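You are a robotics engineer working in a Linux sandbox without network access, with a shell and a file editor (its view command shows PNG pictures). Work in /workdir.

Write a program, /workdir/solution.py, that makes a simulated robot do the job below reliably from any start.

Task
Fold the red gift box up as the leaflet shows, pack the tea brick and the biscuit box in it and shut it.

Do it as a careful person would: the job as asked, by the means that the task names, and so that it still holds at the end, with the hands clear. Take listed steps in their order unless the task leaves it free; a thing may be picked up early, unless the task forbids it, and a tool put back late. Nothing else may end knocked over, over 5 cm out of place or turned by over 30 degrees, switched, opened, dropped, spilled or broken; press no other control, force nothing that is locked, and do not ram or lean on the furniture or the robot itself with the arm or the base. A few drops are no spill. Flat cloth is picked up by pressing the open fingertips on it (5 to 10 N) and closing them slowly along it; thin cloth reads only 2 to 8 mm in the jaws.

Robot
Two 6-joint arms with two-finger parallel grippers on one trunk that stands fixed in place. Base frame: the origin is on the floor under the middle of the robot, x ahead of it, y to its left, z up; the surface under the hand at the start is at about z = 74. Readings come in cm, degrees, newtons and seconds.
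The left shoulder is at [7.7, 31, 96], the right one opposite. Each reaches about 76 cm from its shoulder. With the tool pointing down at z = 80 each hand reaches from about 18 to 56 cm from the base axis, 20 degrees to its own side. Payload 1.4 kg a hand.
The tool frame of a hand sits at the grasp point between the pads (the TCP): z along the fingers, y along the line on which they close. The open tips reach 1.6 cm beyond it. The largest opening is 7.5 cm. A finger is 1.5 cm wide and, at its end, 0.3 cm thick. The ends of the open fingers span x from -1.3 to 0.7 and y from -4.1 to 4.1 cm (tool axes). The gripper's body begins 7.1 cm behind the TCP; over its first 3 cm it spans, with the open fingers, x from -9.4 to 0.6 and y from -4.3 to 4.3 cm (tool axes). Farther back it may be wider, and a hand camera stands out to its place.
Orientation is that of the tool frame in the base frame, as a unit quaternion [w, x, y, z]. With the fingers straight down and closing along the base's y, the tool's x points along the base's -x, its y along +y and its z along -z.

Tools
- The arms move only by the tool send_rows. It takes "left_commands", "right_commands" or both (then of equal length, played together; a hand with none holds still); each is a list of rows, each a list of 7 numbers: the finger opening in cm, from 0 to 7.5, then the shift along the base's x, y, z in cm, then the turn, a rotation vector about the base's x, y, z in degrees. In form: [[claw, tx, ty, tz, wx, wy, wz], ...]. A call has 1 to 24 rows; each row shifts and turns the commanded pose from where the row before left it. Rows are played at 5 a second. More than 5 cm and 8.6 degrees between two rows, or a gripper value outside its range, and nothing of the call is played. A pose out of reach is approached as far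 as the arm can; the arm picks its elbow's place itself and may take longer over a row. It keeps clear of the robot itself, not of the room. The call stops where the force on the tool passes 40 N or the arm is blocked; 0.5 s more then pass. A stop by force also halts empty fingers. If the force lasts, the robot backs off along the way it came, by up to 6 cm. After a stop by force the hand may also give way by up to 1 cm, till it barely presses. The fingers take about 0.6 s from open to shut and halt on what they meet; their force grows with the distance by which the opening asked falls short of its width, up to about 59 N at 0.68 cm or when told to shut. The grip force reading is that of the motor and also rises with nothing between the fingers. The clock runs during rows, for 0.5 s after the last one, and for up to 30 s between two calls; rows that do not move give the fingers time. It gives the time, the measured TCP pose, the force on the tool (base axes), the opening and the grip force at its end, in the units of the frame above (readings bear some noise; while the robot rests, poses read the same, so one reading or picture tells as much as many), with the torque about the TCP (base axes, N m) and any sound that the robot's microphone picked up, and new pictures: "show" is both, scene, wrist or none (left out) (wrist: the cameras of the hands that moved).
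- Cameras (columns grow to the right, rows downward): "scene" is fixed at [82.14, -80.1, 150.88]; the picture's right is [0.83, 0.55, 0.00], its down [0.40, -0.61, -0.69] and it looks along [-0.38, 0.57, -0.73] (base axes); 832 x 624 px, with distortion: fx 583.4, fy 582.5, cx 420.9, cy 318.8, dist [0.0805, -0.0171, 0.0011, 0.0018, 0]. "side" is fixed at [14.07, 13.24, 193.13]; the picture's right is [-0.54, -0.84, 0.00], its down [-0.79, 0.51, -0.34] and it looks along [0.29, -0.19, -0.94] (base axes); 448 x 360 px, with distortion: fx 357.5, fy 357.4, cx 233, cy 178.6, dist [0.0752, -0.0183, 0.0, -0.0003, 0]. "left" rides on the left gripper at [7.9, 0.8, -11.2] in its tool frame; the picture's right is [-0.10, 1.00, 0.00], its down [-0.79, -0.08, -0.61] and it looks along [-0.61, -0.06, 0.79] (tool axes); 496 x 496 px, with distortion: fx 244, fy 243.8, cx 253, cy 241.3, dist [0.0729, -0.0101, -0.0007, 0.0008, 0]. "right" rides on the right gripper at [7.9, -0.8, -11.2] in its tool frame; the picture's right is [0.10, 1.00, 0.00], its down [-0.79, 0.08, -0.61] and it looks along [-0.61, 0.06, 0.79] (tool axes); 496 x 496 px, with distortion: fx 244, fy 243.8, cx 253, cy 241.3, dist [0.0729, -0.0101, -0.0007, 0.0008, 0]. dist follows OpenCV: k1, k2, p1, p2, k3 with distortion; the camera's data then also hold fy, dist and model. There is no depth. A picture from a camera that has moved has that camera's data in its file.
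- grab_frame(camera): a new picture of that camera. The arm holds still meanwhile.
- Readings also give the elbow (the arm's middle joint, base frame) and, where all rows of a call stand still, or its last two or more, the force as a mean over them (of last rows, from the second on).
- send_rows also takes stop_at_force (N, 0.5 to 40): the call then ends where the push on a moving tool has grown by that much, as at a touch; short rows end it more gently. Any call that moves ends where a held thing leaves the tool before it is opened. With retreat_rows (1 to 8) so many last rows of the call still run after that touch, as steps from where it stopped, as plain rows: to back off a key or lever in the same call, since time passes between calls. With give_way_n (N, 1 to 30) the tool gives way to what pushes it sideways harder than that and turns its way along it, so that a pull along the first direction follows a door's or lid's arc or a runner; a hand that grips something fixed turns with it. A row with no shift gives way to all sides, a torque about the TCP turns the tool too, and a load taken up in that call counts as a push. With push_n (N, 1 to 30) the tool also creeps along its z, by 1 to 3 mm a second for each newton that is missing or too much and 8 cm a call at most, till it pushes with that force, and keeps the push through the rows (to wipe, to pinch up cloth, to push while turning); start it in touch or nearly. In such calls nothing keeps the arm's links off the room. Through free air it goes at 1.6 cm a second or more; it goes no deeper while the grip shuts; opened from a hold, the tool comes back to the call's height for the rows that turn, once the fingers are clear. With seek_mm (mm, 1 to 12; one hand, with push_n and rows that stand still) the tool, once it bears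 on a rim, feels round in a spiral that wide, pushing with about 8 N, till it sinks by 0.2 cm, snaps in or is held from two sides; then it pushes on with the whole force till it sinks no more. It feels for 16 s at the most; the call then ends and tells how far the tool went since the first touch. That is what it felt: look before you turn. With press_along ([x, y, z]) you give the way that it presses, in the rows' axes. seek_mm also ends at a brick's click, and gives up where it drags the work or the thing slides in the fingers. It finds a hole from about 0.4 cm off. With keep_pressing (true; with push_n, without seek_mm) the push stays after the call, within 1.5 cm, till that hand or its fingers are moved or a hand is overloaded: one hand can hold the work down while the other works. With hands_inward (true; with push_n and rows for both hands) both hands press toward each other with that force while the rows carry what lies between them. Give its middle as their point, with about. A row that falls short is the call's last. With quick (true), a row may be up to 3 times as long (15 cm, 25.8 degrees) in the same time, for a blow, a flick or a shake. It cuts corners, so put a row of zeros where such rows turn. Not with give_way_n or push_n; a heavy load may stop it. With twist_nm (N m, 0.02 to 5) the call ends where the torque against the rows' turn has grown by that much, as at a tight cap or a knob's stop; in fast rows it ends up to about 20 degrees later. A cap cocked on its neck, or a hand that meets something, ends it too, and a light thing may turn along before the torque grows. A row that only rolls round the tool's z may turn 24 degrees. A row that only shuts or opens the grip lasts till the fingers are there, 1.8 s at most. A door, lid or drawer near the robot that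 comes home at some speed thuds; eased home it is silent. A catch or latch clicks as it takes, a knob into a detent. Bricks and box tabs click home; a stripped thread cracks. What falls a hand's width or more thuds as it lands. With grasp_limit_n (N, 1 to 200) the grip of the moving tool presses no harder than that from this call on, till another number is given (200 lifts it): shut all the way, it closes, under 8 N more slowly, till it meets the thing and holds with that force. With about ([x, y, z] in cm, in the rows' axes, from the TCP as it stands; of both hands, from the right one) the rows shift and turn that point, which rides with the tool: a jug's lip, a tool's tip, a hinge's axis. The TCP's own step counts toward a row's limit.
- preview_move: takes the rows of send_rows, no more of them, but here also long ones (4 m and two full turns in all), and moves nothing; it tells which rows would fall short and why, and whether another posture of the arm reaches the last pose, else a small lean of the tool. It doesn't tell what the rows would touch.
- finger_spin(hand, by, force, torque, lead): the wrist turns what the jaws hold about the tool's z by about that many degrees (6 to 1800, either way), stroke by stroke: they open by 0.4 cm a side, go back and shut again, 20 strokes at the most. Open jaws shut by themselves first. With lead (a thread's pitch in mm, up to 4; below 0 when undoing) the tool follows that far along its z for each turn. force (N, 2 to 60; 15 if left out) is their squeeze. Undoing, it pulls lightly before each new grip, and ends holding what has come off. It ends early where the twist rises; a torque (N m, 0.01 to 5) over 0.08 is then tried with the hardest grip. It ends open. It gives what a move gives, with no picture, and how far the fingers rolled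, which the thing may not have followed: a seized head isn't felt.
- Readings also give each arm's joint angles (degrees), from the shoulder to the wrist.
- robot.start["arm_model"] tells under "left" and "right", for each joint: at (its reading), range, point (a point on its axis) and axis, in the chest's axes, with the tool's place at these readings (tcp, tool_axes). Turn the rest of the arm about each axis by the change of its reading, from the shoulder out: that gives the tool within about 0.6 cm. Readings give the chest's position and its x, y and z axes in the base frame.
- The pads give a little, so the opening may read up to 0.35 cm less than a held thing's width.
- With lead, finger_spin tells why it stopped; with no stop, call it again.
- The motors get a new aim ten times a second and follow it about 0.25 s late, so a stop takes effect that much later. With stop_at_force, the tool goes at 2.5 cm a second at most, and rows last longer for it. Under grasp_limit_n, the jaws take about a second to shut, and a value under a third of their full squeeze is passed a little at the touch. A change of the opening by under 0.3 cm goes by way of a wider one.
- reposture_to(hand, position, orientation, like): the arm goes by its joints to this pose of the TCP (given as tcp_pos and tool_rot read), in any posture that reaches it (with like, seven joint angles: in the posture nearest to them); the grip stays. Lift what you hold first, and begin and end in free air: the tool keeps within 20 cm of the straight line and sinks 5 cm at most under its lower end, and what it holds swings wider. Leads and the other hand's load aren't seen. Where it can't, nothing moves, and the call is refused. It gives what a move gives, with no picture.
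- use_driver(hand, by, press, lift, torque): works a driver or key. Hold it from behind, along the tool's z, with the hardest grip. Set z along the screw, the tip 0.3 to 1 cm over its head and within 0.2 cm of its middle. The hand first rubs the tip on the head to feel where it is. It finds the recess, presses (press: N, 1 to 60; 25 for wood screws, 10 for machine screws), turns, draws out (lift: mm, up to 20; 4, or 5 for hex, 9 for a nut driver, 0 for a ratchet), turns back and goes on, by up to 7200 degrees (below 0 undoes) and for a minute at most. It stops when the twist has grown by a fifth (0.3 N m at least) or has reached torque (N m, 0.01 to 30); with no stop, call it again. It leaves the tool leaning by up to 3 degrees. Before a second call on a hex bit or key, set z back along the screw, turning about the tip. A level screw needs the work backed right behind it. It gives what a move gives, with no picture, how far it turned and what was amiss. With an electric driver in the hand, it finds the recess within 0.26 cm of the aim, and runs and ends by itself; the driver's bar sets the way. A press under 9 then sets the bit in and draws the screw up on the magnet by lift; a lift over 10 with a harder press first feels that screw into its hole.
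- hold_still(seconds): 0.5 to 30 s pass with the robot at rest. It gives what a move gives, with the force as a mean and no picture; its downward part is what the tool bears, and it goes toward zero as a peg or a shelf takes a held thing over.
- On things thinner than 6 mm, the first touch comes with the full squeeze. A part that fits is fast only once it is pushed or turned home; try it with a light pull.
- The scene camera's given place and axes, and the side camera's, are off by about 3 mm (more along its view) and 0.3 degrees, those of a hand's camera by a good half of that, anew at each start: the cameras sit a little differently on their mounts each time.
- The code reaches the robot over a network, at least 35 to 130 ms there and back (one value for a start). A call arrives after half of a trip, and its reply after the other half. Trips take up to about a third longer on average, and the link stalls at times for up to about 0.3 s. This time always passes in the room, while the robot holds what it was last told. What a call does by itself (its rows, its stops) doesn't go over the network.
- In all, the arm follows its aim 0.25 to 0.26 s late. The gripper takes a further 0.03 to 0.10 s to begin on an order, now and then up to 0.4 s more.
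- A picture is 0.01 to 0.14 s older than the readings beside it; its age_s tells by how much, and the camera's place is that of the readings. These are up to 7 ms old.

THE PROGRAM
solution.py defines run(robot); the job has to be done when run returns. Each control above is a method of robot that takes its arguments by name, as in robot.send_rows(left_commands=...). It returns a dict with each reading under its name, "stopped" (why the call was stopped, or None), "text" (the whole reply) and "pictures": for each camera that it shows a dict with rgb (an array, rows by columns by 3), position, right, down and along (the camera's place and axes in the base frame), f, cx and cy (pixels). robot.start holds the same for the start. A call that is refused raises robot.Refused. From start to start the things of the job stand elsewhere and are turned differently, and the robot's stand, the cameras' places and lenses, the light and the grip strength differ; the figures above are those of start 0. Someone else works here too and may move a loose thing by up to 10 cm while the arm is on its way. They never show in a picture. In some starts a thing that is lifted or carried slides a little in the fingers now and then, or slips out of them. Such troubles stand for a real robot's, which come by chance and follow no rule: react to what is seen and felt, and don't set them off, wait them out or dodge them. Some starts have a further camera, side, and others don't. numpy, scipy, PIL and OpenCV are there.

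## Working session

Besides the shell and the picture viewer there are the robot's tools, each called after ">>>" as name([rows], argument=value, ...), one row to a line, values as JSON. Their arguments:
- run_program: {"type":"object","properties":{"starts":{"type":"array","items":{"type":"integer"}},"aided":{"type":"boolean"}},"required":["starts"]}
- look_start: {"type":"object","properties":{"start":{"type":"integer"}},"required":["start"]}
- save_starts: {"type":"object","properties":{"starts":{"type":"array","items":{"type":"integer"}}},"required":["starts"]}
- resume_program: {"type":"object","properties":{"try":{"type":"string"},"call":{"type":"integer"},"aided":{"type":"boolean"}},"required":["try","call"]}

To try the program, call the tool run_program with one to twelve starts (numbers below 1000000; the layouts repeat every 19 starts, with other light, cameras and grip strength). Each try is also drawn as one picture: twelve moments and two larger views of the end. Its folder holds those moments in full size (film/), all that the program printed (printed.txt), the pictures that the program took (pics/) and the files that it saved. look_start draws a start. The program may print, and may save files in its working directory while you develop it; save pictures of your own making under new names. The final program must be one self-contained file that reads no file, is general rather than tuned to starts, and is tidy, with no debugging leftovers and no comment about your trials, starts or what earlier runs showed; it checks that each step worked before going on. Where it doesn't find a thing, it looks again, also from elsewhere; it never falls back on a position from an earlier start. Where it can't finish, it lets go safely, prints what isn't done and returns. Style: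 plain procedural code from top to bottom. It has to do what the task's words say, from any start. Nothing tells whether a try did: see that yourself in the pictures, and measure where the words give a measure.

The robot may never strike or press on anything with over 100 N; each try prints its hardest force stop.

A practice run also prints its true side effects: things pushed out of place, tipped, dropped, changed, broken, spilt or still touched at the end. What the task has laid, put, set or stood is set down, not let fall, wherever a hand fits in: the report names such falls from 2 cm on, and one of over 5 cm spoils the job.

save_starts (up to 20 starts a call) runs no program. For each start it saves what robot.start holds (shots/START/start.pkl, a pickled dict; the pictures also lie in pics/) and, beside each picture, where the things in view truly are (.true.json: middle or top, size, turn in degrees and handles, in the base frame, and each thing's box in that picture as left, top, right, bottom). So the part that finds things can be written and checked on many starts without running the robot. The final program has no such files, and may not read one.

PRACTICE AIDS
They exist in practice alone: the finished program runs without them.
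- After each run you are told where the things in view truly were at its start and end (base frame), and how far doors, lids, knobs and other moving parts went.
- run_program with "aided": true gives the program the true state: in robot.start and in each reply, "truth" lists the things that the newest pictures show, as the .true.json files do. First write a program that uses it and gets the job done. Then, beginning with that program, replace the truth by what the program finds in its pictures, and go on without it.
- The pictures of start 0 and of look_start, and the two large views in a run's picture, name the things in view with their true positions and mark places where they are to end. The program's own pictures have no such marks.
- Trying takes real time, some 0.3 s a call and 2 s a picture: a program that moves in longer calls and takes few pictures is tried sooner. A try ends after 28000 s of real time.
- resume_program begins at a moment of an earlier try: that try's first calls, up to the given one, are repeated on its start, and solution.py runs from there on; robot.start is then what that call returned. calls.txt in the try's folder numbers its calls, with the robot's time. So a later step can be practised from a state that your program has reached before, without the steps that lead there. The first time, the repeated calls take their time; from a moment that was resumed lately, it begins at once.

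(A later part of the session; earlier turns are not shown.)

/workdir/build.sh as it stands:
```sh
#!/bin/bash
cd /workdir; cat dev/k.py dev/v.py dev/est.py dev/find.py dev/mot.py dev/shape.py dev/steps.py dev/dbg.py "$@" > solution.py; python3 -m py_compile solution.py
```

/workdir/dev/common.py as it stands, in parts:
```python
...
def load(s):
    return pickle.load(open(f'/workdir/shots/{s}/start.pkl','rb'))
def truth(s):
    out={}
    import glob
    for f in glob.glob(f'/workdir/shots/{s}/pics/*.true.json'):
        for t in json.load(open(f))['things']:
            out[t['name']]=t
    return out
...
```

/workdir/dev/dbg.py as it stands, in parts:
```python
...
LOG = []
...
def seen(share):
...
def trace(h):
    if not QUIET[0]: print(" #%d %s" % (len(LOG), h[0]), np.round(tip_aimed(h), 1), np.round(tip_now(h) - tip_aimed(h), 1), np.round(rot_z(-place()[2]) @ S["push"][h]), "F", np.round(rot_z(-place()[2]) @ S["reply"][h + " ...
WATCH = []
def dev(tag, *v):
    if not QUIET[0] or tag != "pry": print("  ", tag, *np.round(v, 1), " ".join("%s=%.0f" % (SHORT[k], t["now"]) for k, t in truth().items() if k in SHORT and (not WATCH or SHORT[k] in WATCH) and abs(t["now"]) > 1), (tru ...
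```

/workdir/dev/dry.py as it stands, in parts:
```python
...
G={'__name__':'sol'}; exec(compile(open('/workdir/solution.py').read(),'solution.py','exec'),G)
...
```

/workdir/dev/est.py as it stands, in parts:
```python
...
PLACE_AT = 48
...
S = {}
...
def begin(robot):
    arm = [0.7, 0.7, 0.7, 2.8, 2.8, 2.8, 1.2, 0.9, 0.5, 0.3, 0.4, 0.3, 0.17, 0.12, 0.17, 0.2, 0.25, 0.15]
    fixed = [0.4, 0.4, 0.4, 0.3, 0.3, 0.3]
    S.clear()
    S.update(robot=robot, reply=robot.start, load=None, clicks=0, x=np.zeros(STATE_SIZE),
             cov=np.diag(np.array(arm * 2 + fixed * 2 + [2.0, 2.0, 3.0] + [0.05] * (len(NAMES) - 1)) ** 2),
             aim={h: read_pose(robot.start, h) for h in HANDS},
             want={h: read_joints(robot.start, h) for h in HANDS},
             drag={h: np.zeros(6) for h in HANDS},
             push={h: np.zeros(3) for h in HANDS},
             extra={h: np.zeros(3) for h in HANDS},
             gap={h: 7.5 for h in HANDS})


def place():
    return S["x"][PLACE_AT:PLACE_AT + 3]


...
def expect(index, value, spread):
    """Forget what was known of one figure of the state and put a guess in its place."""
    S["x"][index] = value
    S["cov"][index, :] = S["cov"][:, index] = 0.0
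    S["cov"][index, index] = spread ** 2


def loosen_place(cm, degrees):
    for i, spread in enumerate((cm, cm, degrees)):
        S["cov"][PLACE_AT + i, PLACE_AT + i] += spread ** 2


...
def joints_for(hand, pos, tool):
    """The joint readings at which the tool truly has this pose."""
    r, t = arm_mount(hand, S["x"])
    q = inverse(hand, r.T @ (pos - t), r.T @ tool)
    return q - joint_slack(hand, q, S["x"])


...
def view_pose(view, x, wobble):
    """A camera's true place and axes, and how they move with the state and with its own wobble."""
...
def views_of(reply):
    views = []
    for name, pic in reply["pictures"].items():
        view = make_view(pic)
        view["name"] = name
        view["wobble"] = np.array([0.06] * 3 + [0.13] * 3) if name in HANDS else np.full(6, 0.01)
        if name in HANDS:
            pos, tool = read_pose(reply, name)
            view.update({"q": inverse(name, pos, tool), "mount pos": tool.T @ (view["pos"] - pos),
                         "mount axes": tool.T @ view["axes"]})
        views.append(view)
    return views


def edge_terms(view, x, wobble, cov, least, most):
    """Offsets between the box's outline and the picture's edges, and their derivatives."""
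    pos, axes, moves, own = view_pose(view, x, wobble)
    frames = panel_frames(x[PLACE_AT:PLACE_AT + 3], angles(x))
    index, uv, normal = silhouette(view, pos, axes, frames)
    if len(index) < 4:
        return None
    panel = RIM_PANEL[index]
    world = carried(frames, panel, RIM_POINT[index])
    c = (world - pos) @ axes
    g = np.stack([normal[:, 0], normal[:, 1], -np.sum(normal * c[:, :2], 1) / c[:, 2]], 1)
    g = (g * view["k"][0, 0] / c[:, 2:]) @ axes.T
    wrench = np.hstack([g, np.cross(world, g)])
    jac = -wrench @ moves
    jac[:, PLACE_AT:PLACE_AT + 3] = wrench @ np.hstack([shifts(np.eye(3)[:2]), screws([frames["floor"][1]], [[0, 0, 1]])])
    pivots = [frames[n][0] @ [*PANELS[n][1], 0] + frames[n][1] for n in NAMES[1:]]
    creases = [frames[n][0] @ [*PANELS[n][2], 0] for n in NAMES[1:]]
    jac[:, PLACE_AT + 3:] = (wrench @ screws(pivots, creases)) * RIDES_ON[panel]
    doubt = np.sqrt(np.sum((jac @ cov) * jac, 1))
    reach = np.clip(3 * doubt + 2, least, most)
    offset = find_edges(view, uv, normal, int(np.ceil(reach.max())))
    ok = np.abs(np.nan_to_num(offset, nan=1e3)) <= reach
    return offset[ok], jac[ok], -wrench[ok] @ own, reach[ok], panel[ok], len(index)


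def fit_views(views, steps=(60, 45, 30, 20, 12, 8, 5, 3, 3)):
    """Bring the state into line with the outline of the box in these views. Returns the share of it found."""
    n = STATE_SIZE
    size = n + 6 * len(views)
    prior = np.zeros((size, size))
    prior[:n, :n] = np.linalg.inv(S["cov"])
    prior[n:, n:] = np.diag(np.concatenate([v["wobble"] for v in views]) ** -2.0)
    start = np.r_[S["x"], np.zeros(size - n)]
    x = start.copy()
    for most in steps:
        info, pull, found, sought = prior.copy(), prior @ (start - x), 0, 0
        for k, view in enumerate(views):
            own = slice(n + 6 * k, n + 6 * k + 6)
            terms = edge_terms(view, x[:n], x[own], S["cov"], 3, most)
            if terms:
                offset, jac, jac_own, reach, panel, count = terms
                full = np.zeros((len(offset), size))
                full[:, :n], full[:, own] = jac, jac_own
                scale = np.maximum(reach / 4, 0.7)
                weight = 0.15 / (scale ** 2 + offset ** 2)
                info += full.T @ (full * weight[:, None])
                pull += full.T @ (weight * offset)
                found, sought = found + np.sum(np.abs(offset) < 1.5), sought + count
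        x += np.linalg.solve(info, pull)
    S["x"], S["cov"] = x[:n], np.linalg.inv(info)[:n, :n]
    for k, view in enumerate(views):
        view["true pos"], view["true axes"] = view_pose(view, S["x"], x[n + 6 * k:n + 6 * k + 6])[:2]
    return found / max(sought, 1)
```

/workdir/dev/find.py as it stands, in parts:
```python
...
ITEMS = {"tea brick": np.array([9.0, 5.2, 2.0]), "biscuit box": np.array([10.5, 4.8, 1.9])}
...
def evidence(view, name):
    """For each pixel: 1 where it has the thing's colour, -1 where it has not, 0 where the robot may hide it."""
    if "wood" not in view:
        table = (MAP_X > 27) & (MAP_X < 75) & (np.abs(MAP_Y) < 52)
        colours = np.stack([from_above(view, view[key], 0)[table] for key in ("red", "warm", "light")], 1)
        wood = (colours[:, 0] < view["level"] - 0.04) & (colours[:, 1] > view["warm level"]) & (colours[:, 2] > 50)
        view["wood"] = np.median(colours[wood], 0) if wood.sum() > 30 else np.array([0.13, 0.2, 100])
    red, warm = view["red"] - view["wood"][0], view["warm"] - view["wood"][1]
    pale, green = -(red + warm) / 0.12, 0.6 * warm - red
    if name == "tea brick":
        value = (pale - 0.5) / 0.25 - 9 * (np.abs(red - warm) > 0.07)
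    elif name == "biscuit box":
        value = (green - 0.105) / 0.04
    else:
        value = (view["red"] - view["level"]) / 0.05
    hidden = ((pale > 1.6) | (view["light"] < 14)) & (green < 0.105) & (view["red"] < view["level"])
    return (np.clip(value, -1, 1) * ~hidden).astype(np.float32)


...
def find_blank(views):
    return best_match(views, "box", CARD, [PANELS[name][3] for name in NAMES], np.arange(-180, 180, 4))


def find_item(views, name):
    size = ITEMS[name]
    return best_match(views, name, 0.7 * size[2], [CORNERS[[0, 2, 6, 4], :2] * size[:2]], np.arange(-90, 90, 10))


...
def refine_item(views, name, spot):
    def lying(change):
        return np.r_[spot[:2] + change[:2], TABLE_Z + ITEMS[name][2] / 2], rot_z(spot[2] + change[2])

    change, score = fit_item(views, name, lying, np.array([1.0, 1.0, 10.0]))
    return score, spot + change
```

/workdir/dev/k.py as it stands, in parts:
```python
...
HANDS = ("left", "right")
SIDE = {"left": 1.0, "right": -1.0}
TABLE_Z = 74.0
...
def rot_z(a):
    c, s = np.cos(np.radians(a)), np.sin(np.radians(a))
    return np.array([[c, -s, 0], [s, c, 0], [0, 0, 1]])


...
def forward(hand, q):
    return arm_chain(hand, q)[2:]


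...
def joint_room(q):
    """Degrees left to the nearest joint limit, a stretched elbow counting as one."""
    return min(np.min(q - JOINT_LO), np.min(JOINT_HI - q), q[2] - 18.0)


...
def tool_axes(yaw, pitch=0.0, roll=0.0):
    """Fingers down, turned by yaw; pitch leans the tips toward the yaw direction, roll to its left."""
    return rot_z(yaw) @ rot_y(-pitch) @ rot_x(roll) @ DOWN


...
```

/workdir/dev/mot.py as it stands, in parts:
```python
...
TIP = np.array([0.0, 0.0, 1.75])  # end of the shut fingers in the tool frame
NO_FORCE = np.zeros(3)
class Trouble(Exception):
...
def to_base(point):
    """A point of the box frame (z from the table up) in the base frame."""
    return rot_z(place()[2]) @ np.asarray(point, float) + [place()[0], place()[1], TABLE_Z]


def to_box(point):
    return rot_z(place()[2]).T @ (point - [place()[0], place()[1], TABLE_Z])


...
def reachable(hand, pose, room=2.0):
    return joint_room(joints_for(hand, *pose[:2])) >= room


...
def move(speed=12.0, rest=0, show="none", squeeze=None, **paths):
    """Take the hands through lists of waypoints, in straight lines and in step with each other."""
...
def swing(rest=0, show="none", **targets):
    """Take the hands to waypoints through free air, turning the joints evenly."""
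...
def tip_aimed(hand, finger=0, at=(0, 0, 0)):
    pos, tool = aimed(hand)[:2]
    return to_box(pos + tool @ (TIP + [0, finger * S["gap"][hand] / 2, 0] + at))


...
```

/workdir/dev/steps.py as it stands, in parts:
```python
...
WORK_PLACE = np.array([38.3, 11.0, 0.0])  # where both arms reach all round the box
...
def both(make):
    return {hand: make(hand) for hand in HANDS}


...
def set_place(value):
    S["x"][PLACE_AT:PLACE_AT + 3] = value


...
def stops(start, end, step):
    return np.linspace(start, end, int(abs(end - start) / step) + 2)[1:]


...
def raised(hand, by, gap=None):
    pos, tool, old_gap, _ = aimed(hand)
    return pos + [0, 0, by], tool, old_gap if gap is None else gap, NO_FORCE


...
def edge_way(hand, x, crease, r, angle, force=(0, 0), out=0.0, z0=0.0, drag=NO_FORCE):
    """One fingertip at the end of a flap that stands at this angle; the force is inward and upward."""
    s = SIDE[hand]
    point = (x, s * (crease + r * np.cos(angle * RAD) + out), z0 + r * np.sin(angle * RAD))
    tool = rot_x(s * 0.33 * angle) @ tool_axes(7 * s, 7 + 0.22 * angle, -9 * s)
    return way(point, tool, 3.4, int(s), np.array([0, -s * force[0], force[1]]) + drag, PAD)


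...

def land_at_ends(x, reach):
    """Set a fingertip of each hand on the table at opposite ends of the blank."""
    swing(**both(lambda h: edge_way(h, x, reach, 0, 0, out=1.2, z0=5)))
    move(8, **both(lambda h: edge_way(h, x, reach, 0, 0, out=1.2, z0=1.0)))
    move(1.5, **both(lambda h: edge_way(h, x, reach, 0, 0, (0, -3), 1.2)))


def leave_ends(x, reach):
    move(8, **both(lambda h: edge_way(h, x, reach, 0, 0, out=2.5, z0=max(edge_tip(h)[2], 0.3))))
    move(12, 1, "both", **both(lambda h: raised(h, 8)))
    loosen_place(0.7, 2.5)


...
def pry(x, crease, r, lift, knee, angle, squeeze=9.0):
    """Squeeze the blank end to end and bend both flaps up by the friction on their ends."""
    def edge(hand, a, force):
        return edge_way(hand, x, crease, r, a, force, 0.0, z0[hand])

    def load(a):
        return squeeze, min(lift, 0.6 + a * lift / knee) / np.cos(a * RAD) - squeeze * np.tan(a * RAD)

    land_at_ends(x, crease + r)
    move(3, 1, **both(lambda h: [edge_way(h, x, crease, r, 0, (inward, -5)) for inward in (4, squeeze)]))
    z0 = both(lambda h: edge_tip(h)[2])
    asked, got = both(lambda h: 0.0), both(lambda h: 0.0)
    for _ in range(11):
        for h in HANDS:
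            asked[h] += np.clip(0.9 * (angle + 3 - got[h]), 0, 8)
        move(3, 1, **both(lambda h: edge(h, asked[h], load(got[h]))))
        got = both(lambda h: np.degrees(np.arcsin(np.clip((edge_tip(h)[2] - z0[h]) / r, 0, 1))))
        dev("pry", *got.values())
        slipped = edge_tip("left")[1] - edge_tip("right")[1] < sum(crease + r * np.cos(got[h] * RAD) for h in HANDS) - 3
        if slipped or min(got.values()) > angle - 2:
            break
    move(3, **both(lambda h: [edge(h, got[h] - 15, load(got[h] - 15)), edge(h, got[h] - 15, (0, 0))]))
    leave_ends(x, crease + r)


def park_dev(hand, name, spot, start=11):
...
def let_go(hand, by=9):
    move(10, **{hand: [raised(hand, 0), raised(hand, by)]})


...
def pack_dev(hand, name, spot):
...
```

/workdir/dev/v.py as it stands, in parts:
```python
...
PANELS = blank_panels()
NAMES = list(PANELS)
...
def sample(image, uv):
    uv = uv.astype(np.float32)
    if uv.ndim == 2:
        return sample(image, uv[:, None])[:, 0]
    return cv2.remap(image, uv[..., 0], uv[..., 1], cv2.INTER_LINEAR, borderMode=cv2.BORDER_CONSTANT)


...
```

```bash
cd /workdir; cat dev/dry.py; for r in 036 037 038 039 045 048; do echo "== $r"; awk '/^def main/,0' runs/${r}_start11/solution.py; done; cat dev/L.py; cat /tmp/f1.py
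```

```text
# kinematic dry run of solution.py: python3 dev/dry.py [start]
import cv2,sys,pickle,numpy as np,os,json,glob,io,contextlib
sys.path.insert(0,'/workdir/dev'); import common
os.makedirs('/tmp/dry',exist_ok=True); os.chdir('/tmp/dry')
G={'__name__':'sol'}; exec(compile(open('/workdir/solution.py').read(),'solution.py','exec'),G)
st=int(sys.argv[1]) if len(sys.argv)>1 else 18
S=G['S']; HANDS=G['HANDS']
names=['upper']*len(G['UPPER_ARM'])+['fore']*len(G['FOREARM'])+['wrist']*len(G['WRIST_BALLS'])+['grip']*len(G['GRIPPER'])+['finger']*200
class Mock:
    class Refused(Exception): pass
    def __init__(s):
        s.start=common.load(st); s.start['truth']=list(common.truth(st).values()); s.n=0; s.cmd=None
    def hold_still(s,seconds):
        r=dict(S['reply']); r['time_s']+=seconds; return r
    def send_rows(s,show='none',**k):
        rows={h:np.array(k.get(h+'_commands',[])) for h in HANDS}; n=max(len(v) for v in rows.values())
        if s.cmd is None: s.cmd=AIM0
        for i in range(n):
            B=[]
            for h in HANDS:
                p,t=s.cmd[h]
                if len(rows[h]): s.cmd[h]=p,t=p+rows[h][i,1:4],G['turned'](rows[h][i,4:])@t
                q=G['inverse'](h,p,t); B.append(G['arm_balls'](h,q,rows[h][i,0] if len(rows[h]) else S['gap'][h]))
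                if G['joint_room'](q)<-1.5: W['CMDLIM',SRC[0]]=(-9,h,np.round(q))
            d=np.linalg.norm(B[0][:,None,:3]-B[1][None,:,:3],axis=2)-B[0][:,None,3]-B[1][None,:,3]
            u,v=np.unravel_index(d.argmin(),d.shape)
            if d.min()<2.0: W['CMD',SRC[0]]=min(W.get(('CMD',SRC[0]),(99,)),(round(d.min(),1),names[u],names[v],i))
        s.n+=1; r=dict(S['reply']); r['pictures']={}; r['stopped']=None
        for h in HANDS:
            q=S['want'][h]; p,t=G['forward'](h,q); x,y,z,w=G['Rot'].from_matrix(t).as_quat()
            r[h+'_tcp_pos']=p; r[h+'_tool_rot']=[w,x,y,z]; r[h+'_joint angles']=np.insert(q,2,0); r[h+'_finger_gap']=S['gap'][h]
        r['time_s']+=0.6+0.2*len(k.get('left_commands',k.get('right_commands')))
        return r
play0=G['play']; W={}; SRC=['']; AIM0={}
def play(tracks,*a,**k):
    n=len(next(iter(tracks.values()))); worst=(99,); low=(99,); beam=(99,)
    for i in range(n):
        B=[]
        for h in HANDS:
            q,g=tracks[h][i][:2] if h in tracks else (S['want'][h],S['gap'][h])
            b=G['arm_balls'](h,q+G['joint_slack'](h,q,S['x']),g); R,t=G['arm_mount'](h,S['x']); b[:,:3]=b[:,:3]@R.T+t; B.append(b)
            z=b[:,2]-b[:,3]-74; j=z.argmin(); nf=names.index('finger')
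            j=z[:nf].argmin(); low=min(low,(round(z[j],1),h,names[j],i))
            w=names.index('wrist'); d=np.hypot(np.maximum(b[w:,0]-16,0),np.maximum(b[w:,2]-84,0))-b[w:,3]; beam=min(beam,(round(d.min(),1),h,names[w+d.argmin()],i))
        d=np.linalg.norm(B[0][:,None,:3]-B[1][None,:,:3],axis=2)-B[0][:,None,3]-B[1][None,:,3]
        u,v=np.unravel_index(d.argmin(),d.shape); worst=min(worst,(round(d.min(),1),names[u],names[v],i))
    cards={}
    fr=G['panel_frames'](G['place'](),G['angles']())
    for h in tracks:
      for q,g,_ in tracks[h][::-3][:3]:
        b=true_balls(h,q,g); tcp,tool=G['true_chain'](h,q,S['x'])[2:]; far=np.nonzero(((b[:,:3]-tcp)@tool[:,2]<-1.5))[0]
        for nm,(R,t) in fr.items():
            loc=(b[far,:3]-t)@R; poly=np.array(G['PANELS'][nm][3],np.float32)
            for j in np.nonzero(abs(loc[:,2])<b[far,3]+1.5)[0]:
                o=max(0,-cv2.pointPolygonTest(poly,(float(loc[j,0]),float(loc[j,1])),True)); d=np.hypot(o,loc[j,2])-b[far[j],3]-.15
                if names[far[j]]=='finger' and nm.startswith(h) and any(w in nm for w in ('ear','outer','top','inner')): continue
                cards[nm]=min(cards.get(nm,(99,)),(round(d,1),h,names[far[j]],nm,round(G['angles']().get(nm,0))))
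    card=min(cards.values(),default=(99,))
    line=sys._getframe(2).f_lineno; src=open('/workdir/solution.py').read().split('\n')[line-1].strip()[:70]
    SRC[0]=src
    if not AIM0: AIM0.update(S['aim'])
    for tag,v,lim in (('ARMS',worst,2.5),('TABLE',low,1.0),('BEAM',beam,3.0),('CARD',card,0.8)):
        if v[0]<lim: W[tag,src]=min(W.get((tag,src),(99,)),(*v,'of',n))
    return play0(tracks,*a,**k)
G['play']=play
HOLD=[]; press0=G['press']; play1=play
def press(hand,point,lean,force,*a,**k):
    press0(hand,point,lean,force,*a,**k); HOLD.append(dict(hand=hand,point=point,lean=lean,force=force,q=S['want'][hand].copy(),x=S['x'].copy(),B=[],fr=[G['panel_frames'](G['place'](),G['angles']())]))
def play2(tracks,*a,**k):
    if HOLD and np.allclose(HOLD[-1]['q'],S['want'][HOLD[-1]['hand']]) and HOLD[-1]['hand'] not in tracks:
        for h,tr in tracks.items():
            for q,g,f in tr[::-4]: HOLD[-1]['B'].append(true_balls(h,q,g))
        HOLD[-1]['fr'].append(G['panel_frames'](G['place'](),G['angles']()))
    return play1(tracks,*a,**k)
def true_balls(h,q,g):
    b=G['arm_balls'](h,q+G['joint_slack'](h,q,S['x']),g); R,t=G['arm_mount'](h,S['x']); b[:,:3]=b[:,:3]@R.T+t; return b
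def card_points(fr):
    out=[]
    for nm,(R,t) in fr.items():
        poly=np.array(G['PANELS'][nm][3],np.float32); lo,hi=poly.min(0),poly.max(0)
        g=[(x,y,0) for x in np.linspace(lo[0],hi[0],int((hi[0]-lo[0])/1)+2) for y in np.linspace(lo[1],hi[1],int((hi[1]-lo[1])/1)+2) if cv2.pointPolygonTest(poly,(float(x),float(y)),True)>-.05]
        p=np.array(g)@R.T+t; out.append(p[p[:,2]>74.6])
    return np.vstack(out)
def search():
    from scipy.spatial import cKDTree
    for H in HOLD:
        S['x']=H['x']; h=H['hand']; B=np.unique(np.round(np.vstack(H['B'])*2)/2,axis=0); trees=[(r,cKDTree(B[B[:,3]==r,:3])) for r in np.unique(B[:,3])]
        ct=cKDTree(np.vstack([card_points(f) for f in H['fr'][::2]]+[[[0,0,0]]])); res=[]; w=names.index('wrist'); nf=names.index('finger')
        def score(lean):
            wp=G['way']((*H['point'],.5),lean); q=G['joints_for'](h,*wp[:2]); room=G['joint_room'](q)
            if room<5: return None
            b=true_balls(h,q,0); far=(b[:,:3]-wp[0])@wp[1][:,2]<-1.5
            arms=min((t.query(b[:,:3])[0]-r-b[:,3]).min() for r,t in trees); card=(ct.query(b[far,:3])[0]-b[far,3]).min()
            beam=(np.hypot(np.maximum(b[w:,0]-16,0),np.maximum(b[w:,2]-84,0))-b[w:,3]).min(); tab=(b[:nf,2]-b[:nf,3]-74).min()
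            tilt=np.degrees(np.arccos(-wp[1][2,2]))
            return (round(min(arms-3,(card-1.2)*1.5,beam-3.2,tab-1.5,2)-tilt/60,2),lean,np.round([arms,card,beam,tab,room],1))
        for yaw in range(-150,151,15):
            for p in range(-30,41,10):
                for r in range(-40,41,10):
                    v=score((yaw,p,r)) if np.hypot(p,r)<46 else None
                    if v: res.append(v)
        res.sort(key=lambda v:-v[0]); print(h,H['point'],'now',score(H['lean']),'\n    best',*res[:2])
if '-h' in sys.argv: G['press']=press; G['play']=play2
G['fit_views']=lambda views,**k:1.0
G['DRY']=True
m=Mock(); buf=io.StringIO()
with contextlib.redirect_stdout(buf): G['run'](m)
for l in buf.getvalue().split('\n'):
    if 'TROUBLE' in l or '-v' in sys.argv: print(l)
print('dry calls',m.n,'time',round(S['reply']['time_s']))
for (tag,src),v in [kv for kv in sorted(W.items(),key=lambda kv:kv[1][0]) if '-f' in sys.argv or not (kv[0][0]=='CARD' and kv[1][2]=='finger')][:10]: print(tag,*v,'|',src)
if '-h' in sys.argv: search()
== 036
def main():
    first('027_start11',30)
    loosen_place(.7,2.5); look()
    pry(0,16.7,6.65,9,3.3,46)
    guess(8,left_top=15,right_top=15); guess(3,left_inner=0,right_inner=0,left_outer=0,right_outer=0); look()
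== 037
def main():
    first('036_start11',43)
    QUIET[0]=True
    carry(np.array([38.7,11.5,0]),8.3,14.97); look()
    pry(8.3,9.5,5.47,2,20,34)
    guess(5,left_back_ear=15,right_back_ear=15); look()
    for h in HANDS:
        crease_back_ear(h)
    loosen_front('left')
    QUIET[0]=False; WATCH[:]=['F','LFe','RFe']
    crease_front_wall('left',160)
    for h in HANDS:
        crease_front_ear(h,152)
== 038
def main():
    first('037_start11',50)
    QUIET[0]=True
    pry(8.3,9.5,5.47,2,20,34)
    guess(5,left_back_ear=15,right_back_ear=15); look()
    for h in HANDS:
        crease_back_ear(h)
    loosen_front('left')
    QUIET[0]=False; WATCH[:]=['F','LFe','RFe']
    crease_front_wall('left',160)
    for h in HANDS:
        crease_front_ear(h,152)
== 039
def main():
    first('038_start11',98)
    QUIET[0]=False; WATCH[:]=['F','LFe','RFe']
    crease_front_wall('left',152)
    for h in HANDS:
        crease_front_ear(h,152)
== 045
def main():
    first('037_start11',50)
    QUIET[0]=True
    pry(8.3,9.5,5.47,2,20,34)
    guess(5,left_back_ear=15,right_back_ear=15); look()
    for h in HANDS:
        crease_back_ear(h)
    loosen_front('left')
    crease_front_wall('left',152)
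    for h in HANDS:
        crease_front_ear(h,152)
    crease_back_wall('left')
    bend_side('right')
    b=angles()['back']
    c=crank_back_wall('left',b,89,b-42)
    move(8,1,'both',left=c(89,2)); dev('up'); loosen_place(.7,2); look()
    QUIET[0]=False; WATCH[:]=['F','B','RFe','RBe','Ro','Rt','Ri']
    roll_side('right'); hold_side_wall('right')
    loose('left',4); move(10,left=way((-1,9.5,10),(0,40,0),4)); swing(1,'both',left=aside('left')); loosen_place(.4,1); guess(2,back=87); look()
    WATCH[:]=['F','B','LFe','LBe','Lo','Lt','Li']
    roll_side('left'); loose('right'); guess(3,back=85); step_back()
    pack_dev('left','tea brick',(0.6,3.0)); pack_dev('right','biscuit box',(0.55,-3.4)); step_back()
    WATCH[:]=['B','lid','tuck','Lw','Rw']
    for h in HANDS: crease_wing(h)
    crease_tuck('right',97)
    shut_lid('left')
== 048
def main():
    first('045_start11',168)
    WATCH[:]=['F','RFe','Ro','Rt','Ri']
    bend_side('right')
    b=angles()['back']
    c=crank_back_wall('left',b,89,b-42)
    move(8,1,'both',left=c(89,2)); loosen_place(.7,2); look()
    roll_side('right'); hold_side_wall('right')
    loose('left',4); move(10,left=way((-1,9.5,10),(0,40,0),4)); swing(1,'both',left=aside('left')); loosen_place(.4,1); guess(2,back=87); look()
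    WATCH[:]=['B','Lo','Lt','Li']
    roll_side('left'); loose('right'); guess(3,back=85); step_back()
    pack_dev('left','tea brick',(0.6,3.0)); pack_dev('right','biscuit box',(0.55,-3.4)); step_back()
    WATCH[:]=['B','lid','tuck','Lw','Rw']
    for h in HANDS: crease_wing(h)
    crease_tuck('right',100)
import sys; sys.path.insert(0,'/workdir/dev')
for f in ('k','v','est','find','mot','shape','steps','dbg'): exec(open(f'/workdir/dev/{f}.py').read())
from common import load,montage,loadpic
def getlog(run): return pickle.load(open(f'/workdir/runs/{run}/log.pkl','rb'))
def setstate(e):
    for k in ("want", "drag", "aim", "push", "gap", "x", "cov"): S[k] = e[k]
    S['reply']=e['r']
exec(open('/workdir/dev/L.py').read())
import common,time
class R: pass
wrap=lambda a:(a+90)%180-90
for st in range(19):
    r=R(); r.start=load(st); begin(r); T=common.truth(st); V=views_of(r.start)
    if len(sys.argv)>1: V=[v for v in V if v['name']!='side']
    t0=time.time(); sc,p=find_blank(V); b=T['red gift box']; tp=np.array([*b['centre'][:2],b['yaw']+90])
    out='%2d blank %.2f %s'%(st,sc,np.round(p-tp,1)); set_place(p); sh=fit_views(V); out+=' fit %.2f %s'%(sh,np.round(place()-tp,1))
    for n in ITEMS:
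        sc,p=find_item(V,n); t=T[n]; e=lambda p:np.round([*(p[:2]-t['centre'][:2]),wrap(p[2]-t['yaw'])],1)
        s2,p2=refine_item([v for v in V if v['name'] not in HANDS],n,p)
        out+=' | %.2f %s %.2f %s'%(sc,e(p),s2,e(p2))
    print(out,'%.1fs'%(time.time()-t0))
```

```bash
cd /workdir; ls runs; for r in 022 027; do echo "== $r"; awk '/^def main/,0' runs/${r}_start*/solution.py; done; cat dev/common.py; python3 - <<'E'
import sys; sys.path.insert(0,'/workdir/dev')
import common,numpy as np
for s in range(19):
    T=common.truth(s); b=T['red gift box']; t=T['tea brick']; k=T['biscuit box']; st=common.load(s)
    print(s,b['centre'][:2],b['yaw']+90,'tea',t['centre'][:2],t['yaw'],'bis',k['centre'][:2],k['yaw'],[ (n,v['centre'][:2]) for n,v in T.items() if 'leaf' in n or n not in('red gift box','tea brick','biscuit box') and 'red gift' not in n], np.round(st['left_tcp_pos']),np.round(st['right_tcp_pos']),'side' in st['pictures'])
E
```

```text
002_start18
003_start12
003_start18
003_start4
004_start18
005_start18
006_start18
007_start18
008_start18
009_start18
010_start18
011_start18
012_start18
013_start18
014_start18
015_start18
016_start18
017_start18
018_start18
019_start18
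020_start11
021_start11
022_start11
023_start11
024_start11
025_start11
026_start11
027_start11
028_start11
029_start11
030_start11
031_start11
032_start11
033_start11
034_start11
035_start11
036_start11
037_start11
038_start11
039_start11
040_start11
041_start11
042_start11
043_start11
044_start11
045_start11
046_start11
047_start11
048_start11
049_start11
050_start11
051_start11
052_start11
053_start11
054_start11
055_start11
056_start11
057_start11
058_start11
== 022
def main():
    first('020_start11',10)
    park_dev('left','tea brick',(45,46)); park_dev('right','biscuit box',(45,-43))
    print('parked',len(LOG))
    pry(8.5,9.5,5.47,11,2,30,np.array([37,12,0.]))
    guess(5,left_back_ear=10,right_back_ear=10)
    look()
== 027
def main():
    first('022_start11',24)
    carry(np.array([36,10,0.]),8.3,14.97)
    look()
    pry(8.3,9.5,5.47,9,2,36)
    guess(5,left_back_ear=10,right_back_ear=10)
    look()
import pickle, json, numpy as np, cv2
def load(s):
    return pickle.load(open(f'/workdir/shots/{s}/start.pkl','rb'))
def truth(s):
    out={}
    import glob
    for f in glob.glob(f'/workdir/shots/{s}/pics/*.true.json'):
        for t in json.load(open(f))['things']:
            out[t['name']]=t
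    return out
def project(cam,P):
    P=np.asarray(P,float)
    d=P-np.asarray(cam['position'])
    x=d@np.asarray(cam['right']); y=d@np.asarray(cam['down']); z=d@np.asarray(cam['along'])
    z=np.maximum(z,1e-3)
    x=x/z;y=y/z
    k1,k2,p1,p2,k3=cam.get('dist',[0]*5)
    r2=np.minimum(x*x+y*y,4)
    g=1+k1*r2+k2*r2*r2+k3*r2**3
    xd=x*g+2*p1*x*y+p2*(r2+2*x*x)
    yd=y*g+p1*(r2+2*y*y)+2*p2*x*y
    return np.stack([cam['f']*xd+cam['cx'],cam.get('fy',cam['f'])*yd+cam['cy']],-1)
def topdown(cam,z=74.2,x0=5,x1=90,y0=-65,y1=65,s=5):
    xs=np.arange(x1,x0,-1/s); ys=np.arange(y1,y0,-1/s)
    X,Y=np.meshgrid(xs,ys,indexing='ij')
    uv=project(cam,np.stack([X,Y,np.full_like(X,z)],-1)).astype(np.float32)
    return cv2.remap(cam['rgb'],uv[...,0],uv[...,1],cv2.INTER_CUBIC)
def loadpic(path):
    cam=json.load(open(path+'.json'))
    cam={k:(np.array(v) if isinstance(v,list) else v) for k,v in cam.items()}
    cam['rgb']=cv2.imread(path+'.png')[...,::-1].copy()
    return cam
def montage(ims,cols,path,scale=1.0,gain=1.0):
    h=max(i.shape[0] for i in ims); w=max(i.shape[1] for i in ims)
    ims=[cv2.copyMakeBorder(i,0,h-i.shape[0],0,w-i.shape[1],0) for i in ims]
    while len(ims)%cols: ims.append(ims[0]*0)
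    M=np.vstack([np.hstack(ims[i:i+cols]) for i in range(0,len(ims),cols)])
    if scale!=1: M=cv2.resize(M,None,fx=scale,fy=scale,interpolation=cv2.INTER_AREA if scale<1 else cv2.INTER_CUBIC)
    cv2.imwrite(path,np.clip(M[...,::-1]*float(gain),0,255).astype(np.uint8))
0 [35.6, -2.2] -28.0 tea [66.3, 18.3] -11.0 bis [54.4, -39.0] 98.0 [] [35. 49. 95.] [ 24. -48. 100.] True
1 [42.6, 9.1] 27.0 tea [56.5, 37.4] 28.0 bis [34.8, -24.4] 43.0 [] [23. 50. 99.] [ 26.  -8. 101.] True
2 [28.6, -1.9] -8.0 tea [54.2, 25.2] 13.0 bis [41.6, -28.9] -167.0 [] [ 27.  45. 100.] [ 29. -16. 103.] True
3 [35.1, -14.7] 32.0 tea [51.1, 18.2] -71.0 bis [43.1, -44.6] -135.0 [] [30. 39. 95.] [ 31. -31. 102.] True
4 [38.5, -10.7] -2.0 tea [53.0, 26.4] 94.0 bis [55.5, -35.3] 35.0 [] [29. 42. 98.] [ 28. -57.  95.] True
5 [37.8, -9.0] -29.0 tea [53.1, 30.5] 125.0 bis [53.8, -42.8] -41.0 [] [ 29.  42. 100.] [ 28. -17. 102.] True
6 [40.3, -1.6] 34.0 tea [39.5, 30.7] 150.0 bis [49.9, -39.5] 144.0 [] [32.  9. 95.] [ 35. -18.  95.] True
7 [34.2, 6.2] 22.0 tea [59.4, 36.2] 136.0 bis [55.5, -12.6] 76.0 [] [23. 50. 99.] [ 29. -42.  98.] True
8 [43.5, 3.4] -12.0 tea [53.3, 38.9] 52.0 bis [63.0, -24.3] -179.0 [] [ 30.  14. 101.] [ 28. -44. 100.] True
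9 [32.7, 11.3] -39.0 tea [54.3, 36.8] 102.0 bis [33.3, -18.0] -103.0 [] [26. 59. 95.] [27. -1. 95.] True
10 [30.7, 0.0] 26.0 tea [58.8, 24.4] -6.0 bis [46.7, -33.5] 134.0 [] [27. 45. 99.] [ 31. -12.  95.] True
11 [37.1, 5.5] 13.0 tea [39.8, 43.6] 19.0 bis [48.0, -23.2] -136.0 [] [ 23.  50. 100.] [ 29. -42. 101.] True
12 [44.4, 0.3] 7.0 tea [68.8, 19.1] 165.0 bis [52.6, -33.0] 148.0 [] [30. 14. 98.] [ 25. -47. 101.] True
13 [36.5, 3.5] 27.0 tea [64.1, 23.3] 131.0 bis [43.3, -32.0] 141.0 [] [33. 53. 95.] [ 27. -46. 101.] True
14 [40.0, 1.8] -7.0 tea [53.2, 23.1] -133.0 bis [48.5, -25.9] 175.0 [] [33. 53. 95.] [ 36. -17.  95.] True
15 [35.0, -0.3] -2.0 tea [48.7, 19.1] -80.0 bis [49.3, -28.4] -14.0 [('leaflet', [70.5, -37.7])] [ 27.  45. 101.] [ 32. -54.  95.] True
16 [35.0, -1.1] 12.0 tea [60.4, 24.1] 52.0 bis [55.7, -26.4] -47.0 [] [ 27.  46. 102.] [ 26. -47. 102.] True
17 [40.6, 3.0] 30.0 tea [52.3, 37.4] 82.0 bis [48.9, -27.9] 1.0 [('leaflet', [70.4, -24.1])] [31. 55. 95.] [ 35. -50.  95.] True
18 [39.9, -1.8] -2.0 tea [61.8, 20.9] 143.0 bis [39.8, -35.1] -59.0 [] [ 28.  45. 101.] [ 36. -16.  95.] True
```

View /workdir/start0/pics/000_scene.png

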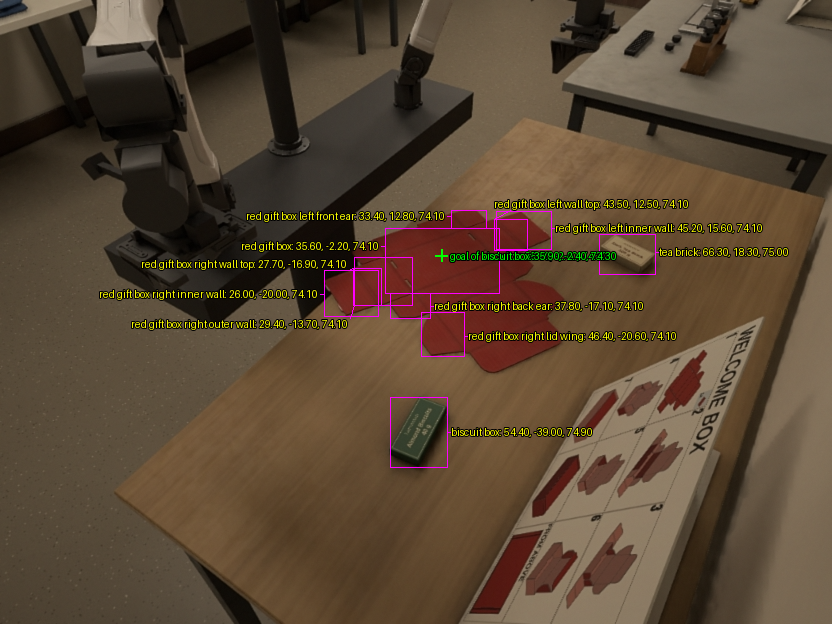

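```bash
cd /workdir; python3 - <<'E'
import re
s=open('dev/steps.py').read()
# drop the dev-only helpers
s=re.sub(r'def park_dev.*?\n\n\n(?=def press)','',s,flags=re.S)
s=re.sub(r'def pack_dev.*?\n\n\n(?=def on_lid)','',s,flags=re.S)
s=re.sub(r'def carry\(goal.*?\n\n\n(?=def pry)','',s,flags=re.S)
s=re.sub(r'def let_go.*?\n\n\n(?=def aside)','',s,flags=re.S)
s=re.sub(r'def home\(hand.*?\n\n\n(?=def raised)','',s,flags=re.S)
s=s.replace('''    swing(**both(lambda h: edge_way(h, x, reach, 0, 0, out=1.2, z0=5)))
    move(8, **both(lambda h: edge_way(h, x, reach, 0, 0, out=1.2, z0=1.0)))''','''    move(8, **both(lambda h: edge_way(h, x, reach, 0, 0, out=1.2, z0=1.0)))''')
s=s.replace('''def land_at_ends(x, reach):''','''def over_ends(x, reach):
    return both(lambda h: edge_way(h, x, reach, 0, 0, out=1.2, z0=5))


def land_at_ends(x, reach):''')
s=s.replace('''    land_at_ends(x, crease + r)
''','''    swing(**over_ends(x, crease + r))
    land_at_ends(x, crease + r)
''')
open('dev/steps.py','w').write(s)
s=open('dev/est.py').read()
s=s.replace('''    return offset[ok], jac[ok], -wrench[ok] @ own, reach[ok], panel[ok], len(index)''','''    shown = np.all([np.abs(sample(evidence(view, "box"), uv + side * normal)) > 0.5 for side in (-4, 4)], 0)
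    view["shown"], view["found"] = shown.sum(), np.sum(shown & ok & (np.abs(offset) < 1.5))
    return offset[ok], jac[ok], -wrench[ok] @ own, reach[ok]''')
s=s.replace('''        info, pull, found, sought = prior.copy(), prior @ (start - x), 0, 0''','''        info, pull = prior.copy(), prior @ (start - x)''')
s=s.replace('''offset, jac, jac_own, reach, panel, count = terms''','''offset, jac, jac_own, reach = terms''')
s=s.replace('''                found, sought = found + np.sum(np.abs(offset) < 1.5), sought + count
''','')
s=s.replace('''    for k, view in enumerate(views):
        view["true pos"], view["true axes"] = view_pose(view, S["x"], x[n + 6 * k:n + 6 * k + 6])[:2]
    return found / max(sought, 1)''','''    return sum(view["found"] for view in views) / max(sum(view["shown"] for view in views), 1)''')
s=s.replace('''        view["name"] = name
''','''        view.update(name=name, shown=0, found=0)
''')
s=s.replace("S.update(robot=robot, reply=robot.start, load=None, clicks=0,","S.update(robot=robot, reply=robot.start, load=None, clicks=0, spot={},")
open('dev/est.py','w').write(s)
s=open('dev/find.py').read()
s=s.replace('''    if "wood" not in view:''','''    if name in view:
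        return view[name]
    if "wood" not in view:''')
s=s.replace('''    return (np.clip(value, -1, 1) * ~hidden).astype(np.float32)''','''    view[name] = (np.clip(value, -1, 1) * ~hidden).astype(np.float32)
    return view[name]''')
s=s.replace("np.arange(-180, 180, 4))","np.arange(-88, 89, 4))")
open('dev/find.py','w').write(s)
E
cat > dev/front.py <<'E'


# ---------------------------------------------------------------- looking round
LOOKOUTS = (((38, 32, 100), -30, 20), ((34, 40, 98), 5, 10), ((30, 38, 101), -15, 25), ((38, 34, 99), 35, 5))


def lookout(hand, number=0):
    (x, y, z), yaw, pitch = LOOKOUTS[number]
    return np.array([x, y * SIDE[hand], z], float), tool_axes(yaw * SIDE[hand], pitch), 0.0, NO_FORCE


def look_round(find, enough, what):
    """Look over the table from one place after another, till the thing is found."""
    views = []
    for number in range(len(LOOKOUTS)):
        views += views_of(swing(1, "both", **both(lambda h: lookout(h, number))))
        score, spot = find(views)
        dev("round " + what, score * 100, *spot)
        if score > enough - 0.04 * number:
            return spot, views
    raise Trouble("the %s is not to be seen" % what)


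def locate_blank():
    spot, views = look_round(find_blank, 0.6, "blank")
    for i, spread in enumerate((2.0, 2.0, 4.0)):
        expect(PLACE_AT + i, spot[i], spread)
    fit_views([view for view in views if view["name"] not in HANDS])
    seen(fit_views(views))


def blank_in_place(reply):
    """Fit the blank to new pictures. If it is not where it was, keep nothing of them."""
    views, kept = views_of(reply), (S["x"].copy(), S["cov"].copy())
    seen(fit_views(views))
    dev("shares", *(100 * view["found"] / max(view["shown"], 1) for view in views))
    if any(view["shown"] > 40 and view["found"] < 0.4 * view["shown"] for view in views):
        S["x"], S["cov"] = kept
        return False
    return True


def calibrate(hand):
    """Show the blank to a hand's camera in several postures, which tells how far the arm is from its readings."""
    s = SIDE[hand]
    for shift, (yaw, pitch, roll) in (((-4, 10, 20), (-40, 5, 0)), ((-8, 4, 12), (0, 10, -15)),
                                      ((0, 5, 10), (-100, 10, 15)), ((-4, 10, 20), (-50, 20, 10))):
        middle = np.r_[np.clip(place()[:2], (37, -6), (41, 6)), TABLE_Z]
        pose = middle + np.multiply(shift, (1, s, 1)), tool_axes(yaw * s, pitch, roll * s), 0.0
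        if not blank_in_place(swing(1, "both", **{hand: pose})):
            locate_blank()
    swing(**{hand: lookout(hand)})


# ---------------------------------------------------------------- the goods
HANDLER = {"tea brick": "left", "biscuit box": "right"}
PARKING = {"tea brick": np.array([46.0, 47.5, 0.0]), "biscuit box": np.array([45.0, -43.0, 0.0])}
PACK_PITCH = 30


def at_item(spot, z, pitch, gap):
    tool = tool_axes(spot[2], pitch)
    return np.array([*spot[:2], TABLE_Z + z]) - tool @ TIP, tool, gap, NO_FORCE


def best_grip(hand, spot):
    """Where the fingertips go and how they lean: square across the item's middle if the arm allows."""
    options = []
    for yaw in (spot[2] % 180, spot[2] % 180 - 180):
        for skew in (0, -12, 12, -24, 24):
            for pitch in (PACK_PITCH, 20, 40, 10):
                for short in (0.0, 1.5):
                    grip = np.r_[spot[:2] - short * rot_z(yaw)[:2, 0], yaw + skew]
                    room = min(joint_room(joints_for(hand, *at_item(grip, z, pitch, 0)[:2])) for z in (0.9, 7))
                    cost = abs(skew) / 3 + abs(pitch - PACK_PITCH) / 5 + 2 * short + abs(yaw) / 60
                    options.append((min(room, 14) - cost - 100 * (room < 3), grip, pitch))
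    score, grip, pitch = max(options, key=lambda option: option[0])
    if score < -50:
        raise Trouble("an item lies out of reach")
    return grip, pitch


def locate_item(name):
    S["spot"][name] = look_round(lambda views: find_item(views, name), 0.66, name)[0]


def hover_over(name):
    """Bring the open fingers over an item, and correct its place by the hand's camera."""
    hand = HANDLER[name]
    for _ in range(5):
        if name not in S["spot"]:
            locate_item(name)
        grip, pitch = best_grip(hand, S["spot"][name])
        views = views_of(swing(1, "wrist", **{hand: at_item(grip, 7, pitch, 7.5)}))
        score, spot = refine_item(views, name, S["spot"][name])
        change = spot - S["spot"].pop(name)
        item_seen(name, score, spot)
        if score > 0.5:
            S["spot"][name] = spot
            if np.linalg.norm(change[:2]) < 2.5 and abs(change[2]) < 20:
                return best_grip(hand, spot)
    raise Trouble("the %s cannot be made out" % name)


def holding(name):
    return abs(S["reply"][HANDLER[name] + "_finger_gap"] - ITEMS[name][1] + 0.1) < 0.5


def pick_up(name):
    hand = HANDLER[name]
    grip, pitch = hover_over(name)
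    move(8, **{hand: [at_item(grip, z, pitch, 7.5) for z in (5, 2.6)]})
    move(3, 1, **{hand: at_item(grip, 0.9, pitch, 7.5)})
    trace(hand)
    move(8, 3, **{hand: at_item(grip, 0.9, pitch, 0.0)})
    S["load"] = name
    move(8, **{hand: at_item(grip, 2.4, pitch, 0.0)})
    trace(hand)
    if not holding(name):
        raise Trouble("the fingers missed the %s" % name)
    return grip, pitch


def park(name):
    """Set an item down at the side, clear of the folding."""
    hand, spot = HANDLER[name], PARKING[name]
    grip, pitch = pick_up(name)
    move(12, **{hand: [at_item(grip + f * (spot - grip), 2.4, pitch, 0.0) for f in (0.25, 0.5, 0.75, 1)]})
    move(4, 1, **{hand: at_item(spot, 0.8, pitch, 0.0)})
    if not holding(name):
        raise Trouble("the %s slipped" % name)
    S["load"], S["spot"][name] = None, spot.copy()
    move(8, 2, **{hand: at_item(spot, 0.8, pitch, 7.5)})
    move(12, **{hand: raised(hand, 7)})
    swing(**{hand: lookout(hand)})


def handle(step, name):
    """Do something with an item; if it is missed or lost, let go, look for it and begin again."""
    hand = HANDLER[name]
    for attempt in range(4):
        try:
            return step(name)
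        except Trouble as trouble:
            if attempt == 3:
                raise
            print("%s: %s" % (name, trouble))
            S["load"] = None
            S["spot"].pop(name, None)
            move(8, 2, **{hand: raised(hand, 0, 7.5)})
            move(10, **{hand: raised(hand, max(0.0, 10 - tip_aimed(hand)[2]))})


# ---------------------------------------------------------------- sliding the blank to the work place
ENDS = ((8.3, 14.97), (-8.3, 14.97), (0.0, 23.35))  # opposite edges: back ears, front ears, side flaps


def route():
    """Places on the way: first back from the leaflet's corner of the table, then across, then forward."""
    start = place().copy()
    outline = np.array([to_base((x, y, 0)) for name in NAMES for x, y in PANELS[name][3]])
    back = start - [np.clip(outline[outline[:, 1] < 2, 0].max(initial=0) - 56, 0, 3.5), 0, 0]
    if np.linalg.norm((start - WORK_PLACE) / (1, 1, 3)) < 4:
        corners = [start, WORK_PLACE]
    else:
        corners = [start, back, np.r_[min(back[0], WORK_PLACE[0]), WORK_PLACE[1:]], WORK_PLACE]
    return [a + f * (b - a) for a, b in zip(corners, corners[1:]) if np.any(a != b)
            for f in stops(0, 1, 2.5 / np.linalg.norm((b - a) / (1, 1, 3)))]


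def reach_along(places, ends):
    """Through how many of these places both hands can keep hold of these ends."""
    start, count = place().copy(), 0
    for where in [start] + places:
        set_place(where)
        if not all(reachable(h, pose, 5) and pose[0][0] > 27 for h, pose in over_ends(*ends).items()):
            break
        count += 1
    set_place(start)
    return count


def slide_blank(places, x, reach):
    """Squeeze the blank end to end and slide it over the table."""
    land_at_ends(x, reach)
    move(4, **both(lambda h: edge_way(h, x, reach, 0, 0, (6, -3))))
    paths = both(lambda h: [])
    for where in places:
        before = both(lambda h: to_base((x, SIDE[h] * reach, 0)))
        set_place(where)
        for h in HANDS:
            step = to_box(before[h]) - (x, SIDE[h] * reach, 0)
            paths[h].append(edge_way(h, x, reach, 0, 0, (6, -3), drag=-3.0 * step / max(np.linalg.norm(step), 0.2)))
    move(5, 1, **paths)
    leave_ends(x, reach)


def at_work_place(cm, degrees):
    return np.linalg.norm(place()[:2] - WORK_PLACE[:2]) < cm and abs(place()[2] - WORK_PLACE[2]) < degrees


def bring_blank():
    for attempt in range(6):
        if at_work_place(0.6 + 0.15 * attempt, 1.5 + 0.4 * attempt):
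            return
        ends = max(ENDS, key=lambda pair: reach_along(route(), pair))
        count = reach_along(route(), ends)
        dev("ends", *ends, count, len(route()))
        if count < 2:
            raise Trouble("the blank lies out of reach")
        loosen_place(0.1, 0.3)
        if blank_in_place(swing(1, "both", **over_ends(*ends))):
            slide_blank(route()[:count - 1 if count <= len(route()) else None], *ends)
            if blank_in_place(S["reply"]):
                continue
        locate_blank()
    raise Trouble("the blank could not be brought to the work place")
E
cat >> dev/dbg.py <<'E'
def item_seen(name, score, spot):
    t = truth().get(name)
    print("#%d %s %.2f" % (len(LOG), name, score), np.round(spot, 1), t and np.round([*(spot[:2] - t["centre"][:2]), (spot[2] - t["yaw"] + 90) % 180 - 90], 1))
E
sed -i 's#dev/steps.py dev/dbg.py#dev/steps.py dev/front.py dev/dbg.py#' build.sh; sed -i "s/'steps','dbg'/'steps','front','dbg'/" dev/L.py
cat > dev/e.py <<'E'
def main():
    WATCH[:]=['none']
    locate_blank()
    for h in HANDS: calibrate(h)
    print(S["x"][:18], "\n", S["x"][18:36])
    for n in ITEMS: handle(park, n)
    bring_blank()
E
python3 - <<'E'
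s=open('/workdir/dev/dry.py').read()
s=s.replace("G['DRY']=True","""G['DRY']=True
TR=common.truth(st); rng=np.random.default_rng(int(os.environ.get('SEED',0))); JIT=float(os.environ.get('JIT',0))
def jit():
    a=rng.uniform(0,6.283); return JIT*np.array([np.cos(a),np.sin(a),0])
B0=np.array([*TR['red gift box']['centre'][:2],TR['red gift box']['yaw']+90])+jit()*float(os.environ.get('BJ',0))
I0={n:np.array([*TR[n]['centre'][:2],TR[n]['yaw']])+jit() for n in G['ITEMS']}
G['find_blank']=lambda v:(0.9,B0)
G['find_item']=lambda v,n:(0.9,I0[n])
G['refine_item']=lambda v,n,s:(0.9,s.copy())
G['holding']=lambda n:True
if os.path.exists('/workdir/dev/drymock.py'): exec(open('/workdir/dev/drymock.py').read())""")
s=s.replace("""            j=z[:nf].argmin(); low""","""            if sys._getframe(1).f_code.co_name=='swing' and h in tracks and z.min()<3: W['DIP',str(sys._getframe(2).f_lineno)]=(round(z.min(),1),h,i,n)
            j=z[:nf].argmin(); low""")
s=s.replace("if 'TROUBLE' in l or","if 'TROUBLE' in l or 'ends' in l or ': ' in l or")
open('/workdir/dev/dry.py','w').write(s)
E
./build.sh dev/e.py; for s in $(seq 0 18); do echo "-- $s"; python3 dev/dry.py $s; done 2>&1 | cut -c1-150
```

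```text
-- 0
   ends 8.3 15.0 13.0 12.0  
dry calls 41 time 90
-- 1
   ends 0.0 23.4 7.0 6.0  
dry calls 40 time 80
-- 2
   ends 8.3 15.0 15.0 14.0  
dry calls 41 time 84
-- 3
   ends 8.3 15.0 18.0 17.0  
dry calls 41 time 87
-- 4
   ends 8.3 15.0 14.0 13.0  
dry calls 41 time 86
-- 5
   ends 0.0 23.4 1.0 13.0  
TROUBLE the blank lies out of reach
dry calls 33 time 67
-- 6
   ends 0.0 23.4 1.0 10.0  
TROUBLE the blank lies out of reach
dry calls 33 time 66
-- 7
   ends 8.3 15.0 10.0 9.0  
dry calls 40 time 83
-- 8
   ends 8.3 15.0 7.0 6.0  
dry calls 40 time 82
-- 9
   ends 8.3 15.0 2.0 12.0  
   ends 8.3 15.0 1.0 11.0  
TROUBLE the blank lies out of reach
dry calls 40 time 81
BEAM 2.7 right grip 1 of 2 | move(8, **both(lambda h: edge_way(h, x, reach, 0, 0, out=2.5, z0=max(e
-- 10
   ends 8.3 15.0 12.0 11.0  
dry calls 40 time 82
-- 11
   ends 8.3 15.0 8.0 7.0  
dry calls 40 time 79
-- 12
   ends 8.3 15.0 8.0 7.0  
dry calls 40 time 82
-- 13
   ends 8.3 15.0 11.0 10.0  
dry calls 40 time 83
-- 14
   ends 8.3 15.0 8.0 7.0  
dry calls 40 time 81
-- 15
   ends 8.3 15.0 11.0 10.0  
dry calls 41 time 83
-- 16
   ends 8.3 15.0 12.0 11.0  
dry calls 41 time 85
-- 17
   ends 0.0 23.4 2.0 9.0  
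   ends 0.0 23.4 1.0 10.0  
TROUBLE the blank lies out of reach
dry calls 40 time 80
BEAM 1.7 left grip 1 of 2 | move(8, **both(lambda h: edge_way(h, x, reach, 0, 0, out=2.5, z0=max(e
BEAM 2.3 left grip 1 of 3 | move(5, 1, **paths)
-- 18
   ends 8.3 15.0 10.0 9.0  
dry calls 41 time 85
```

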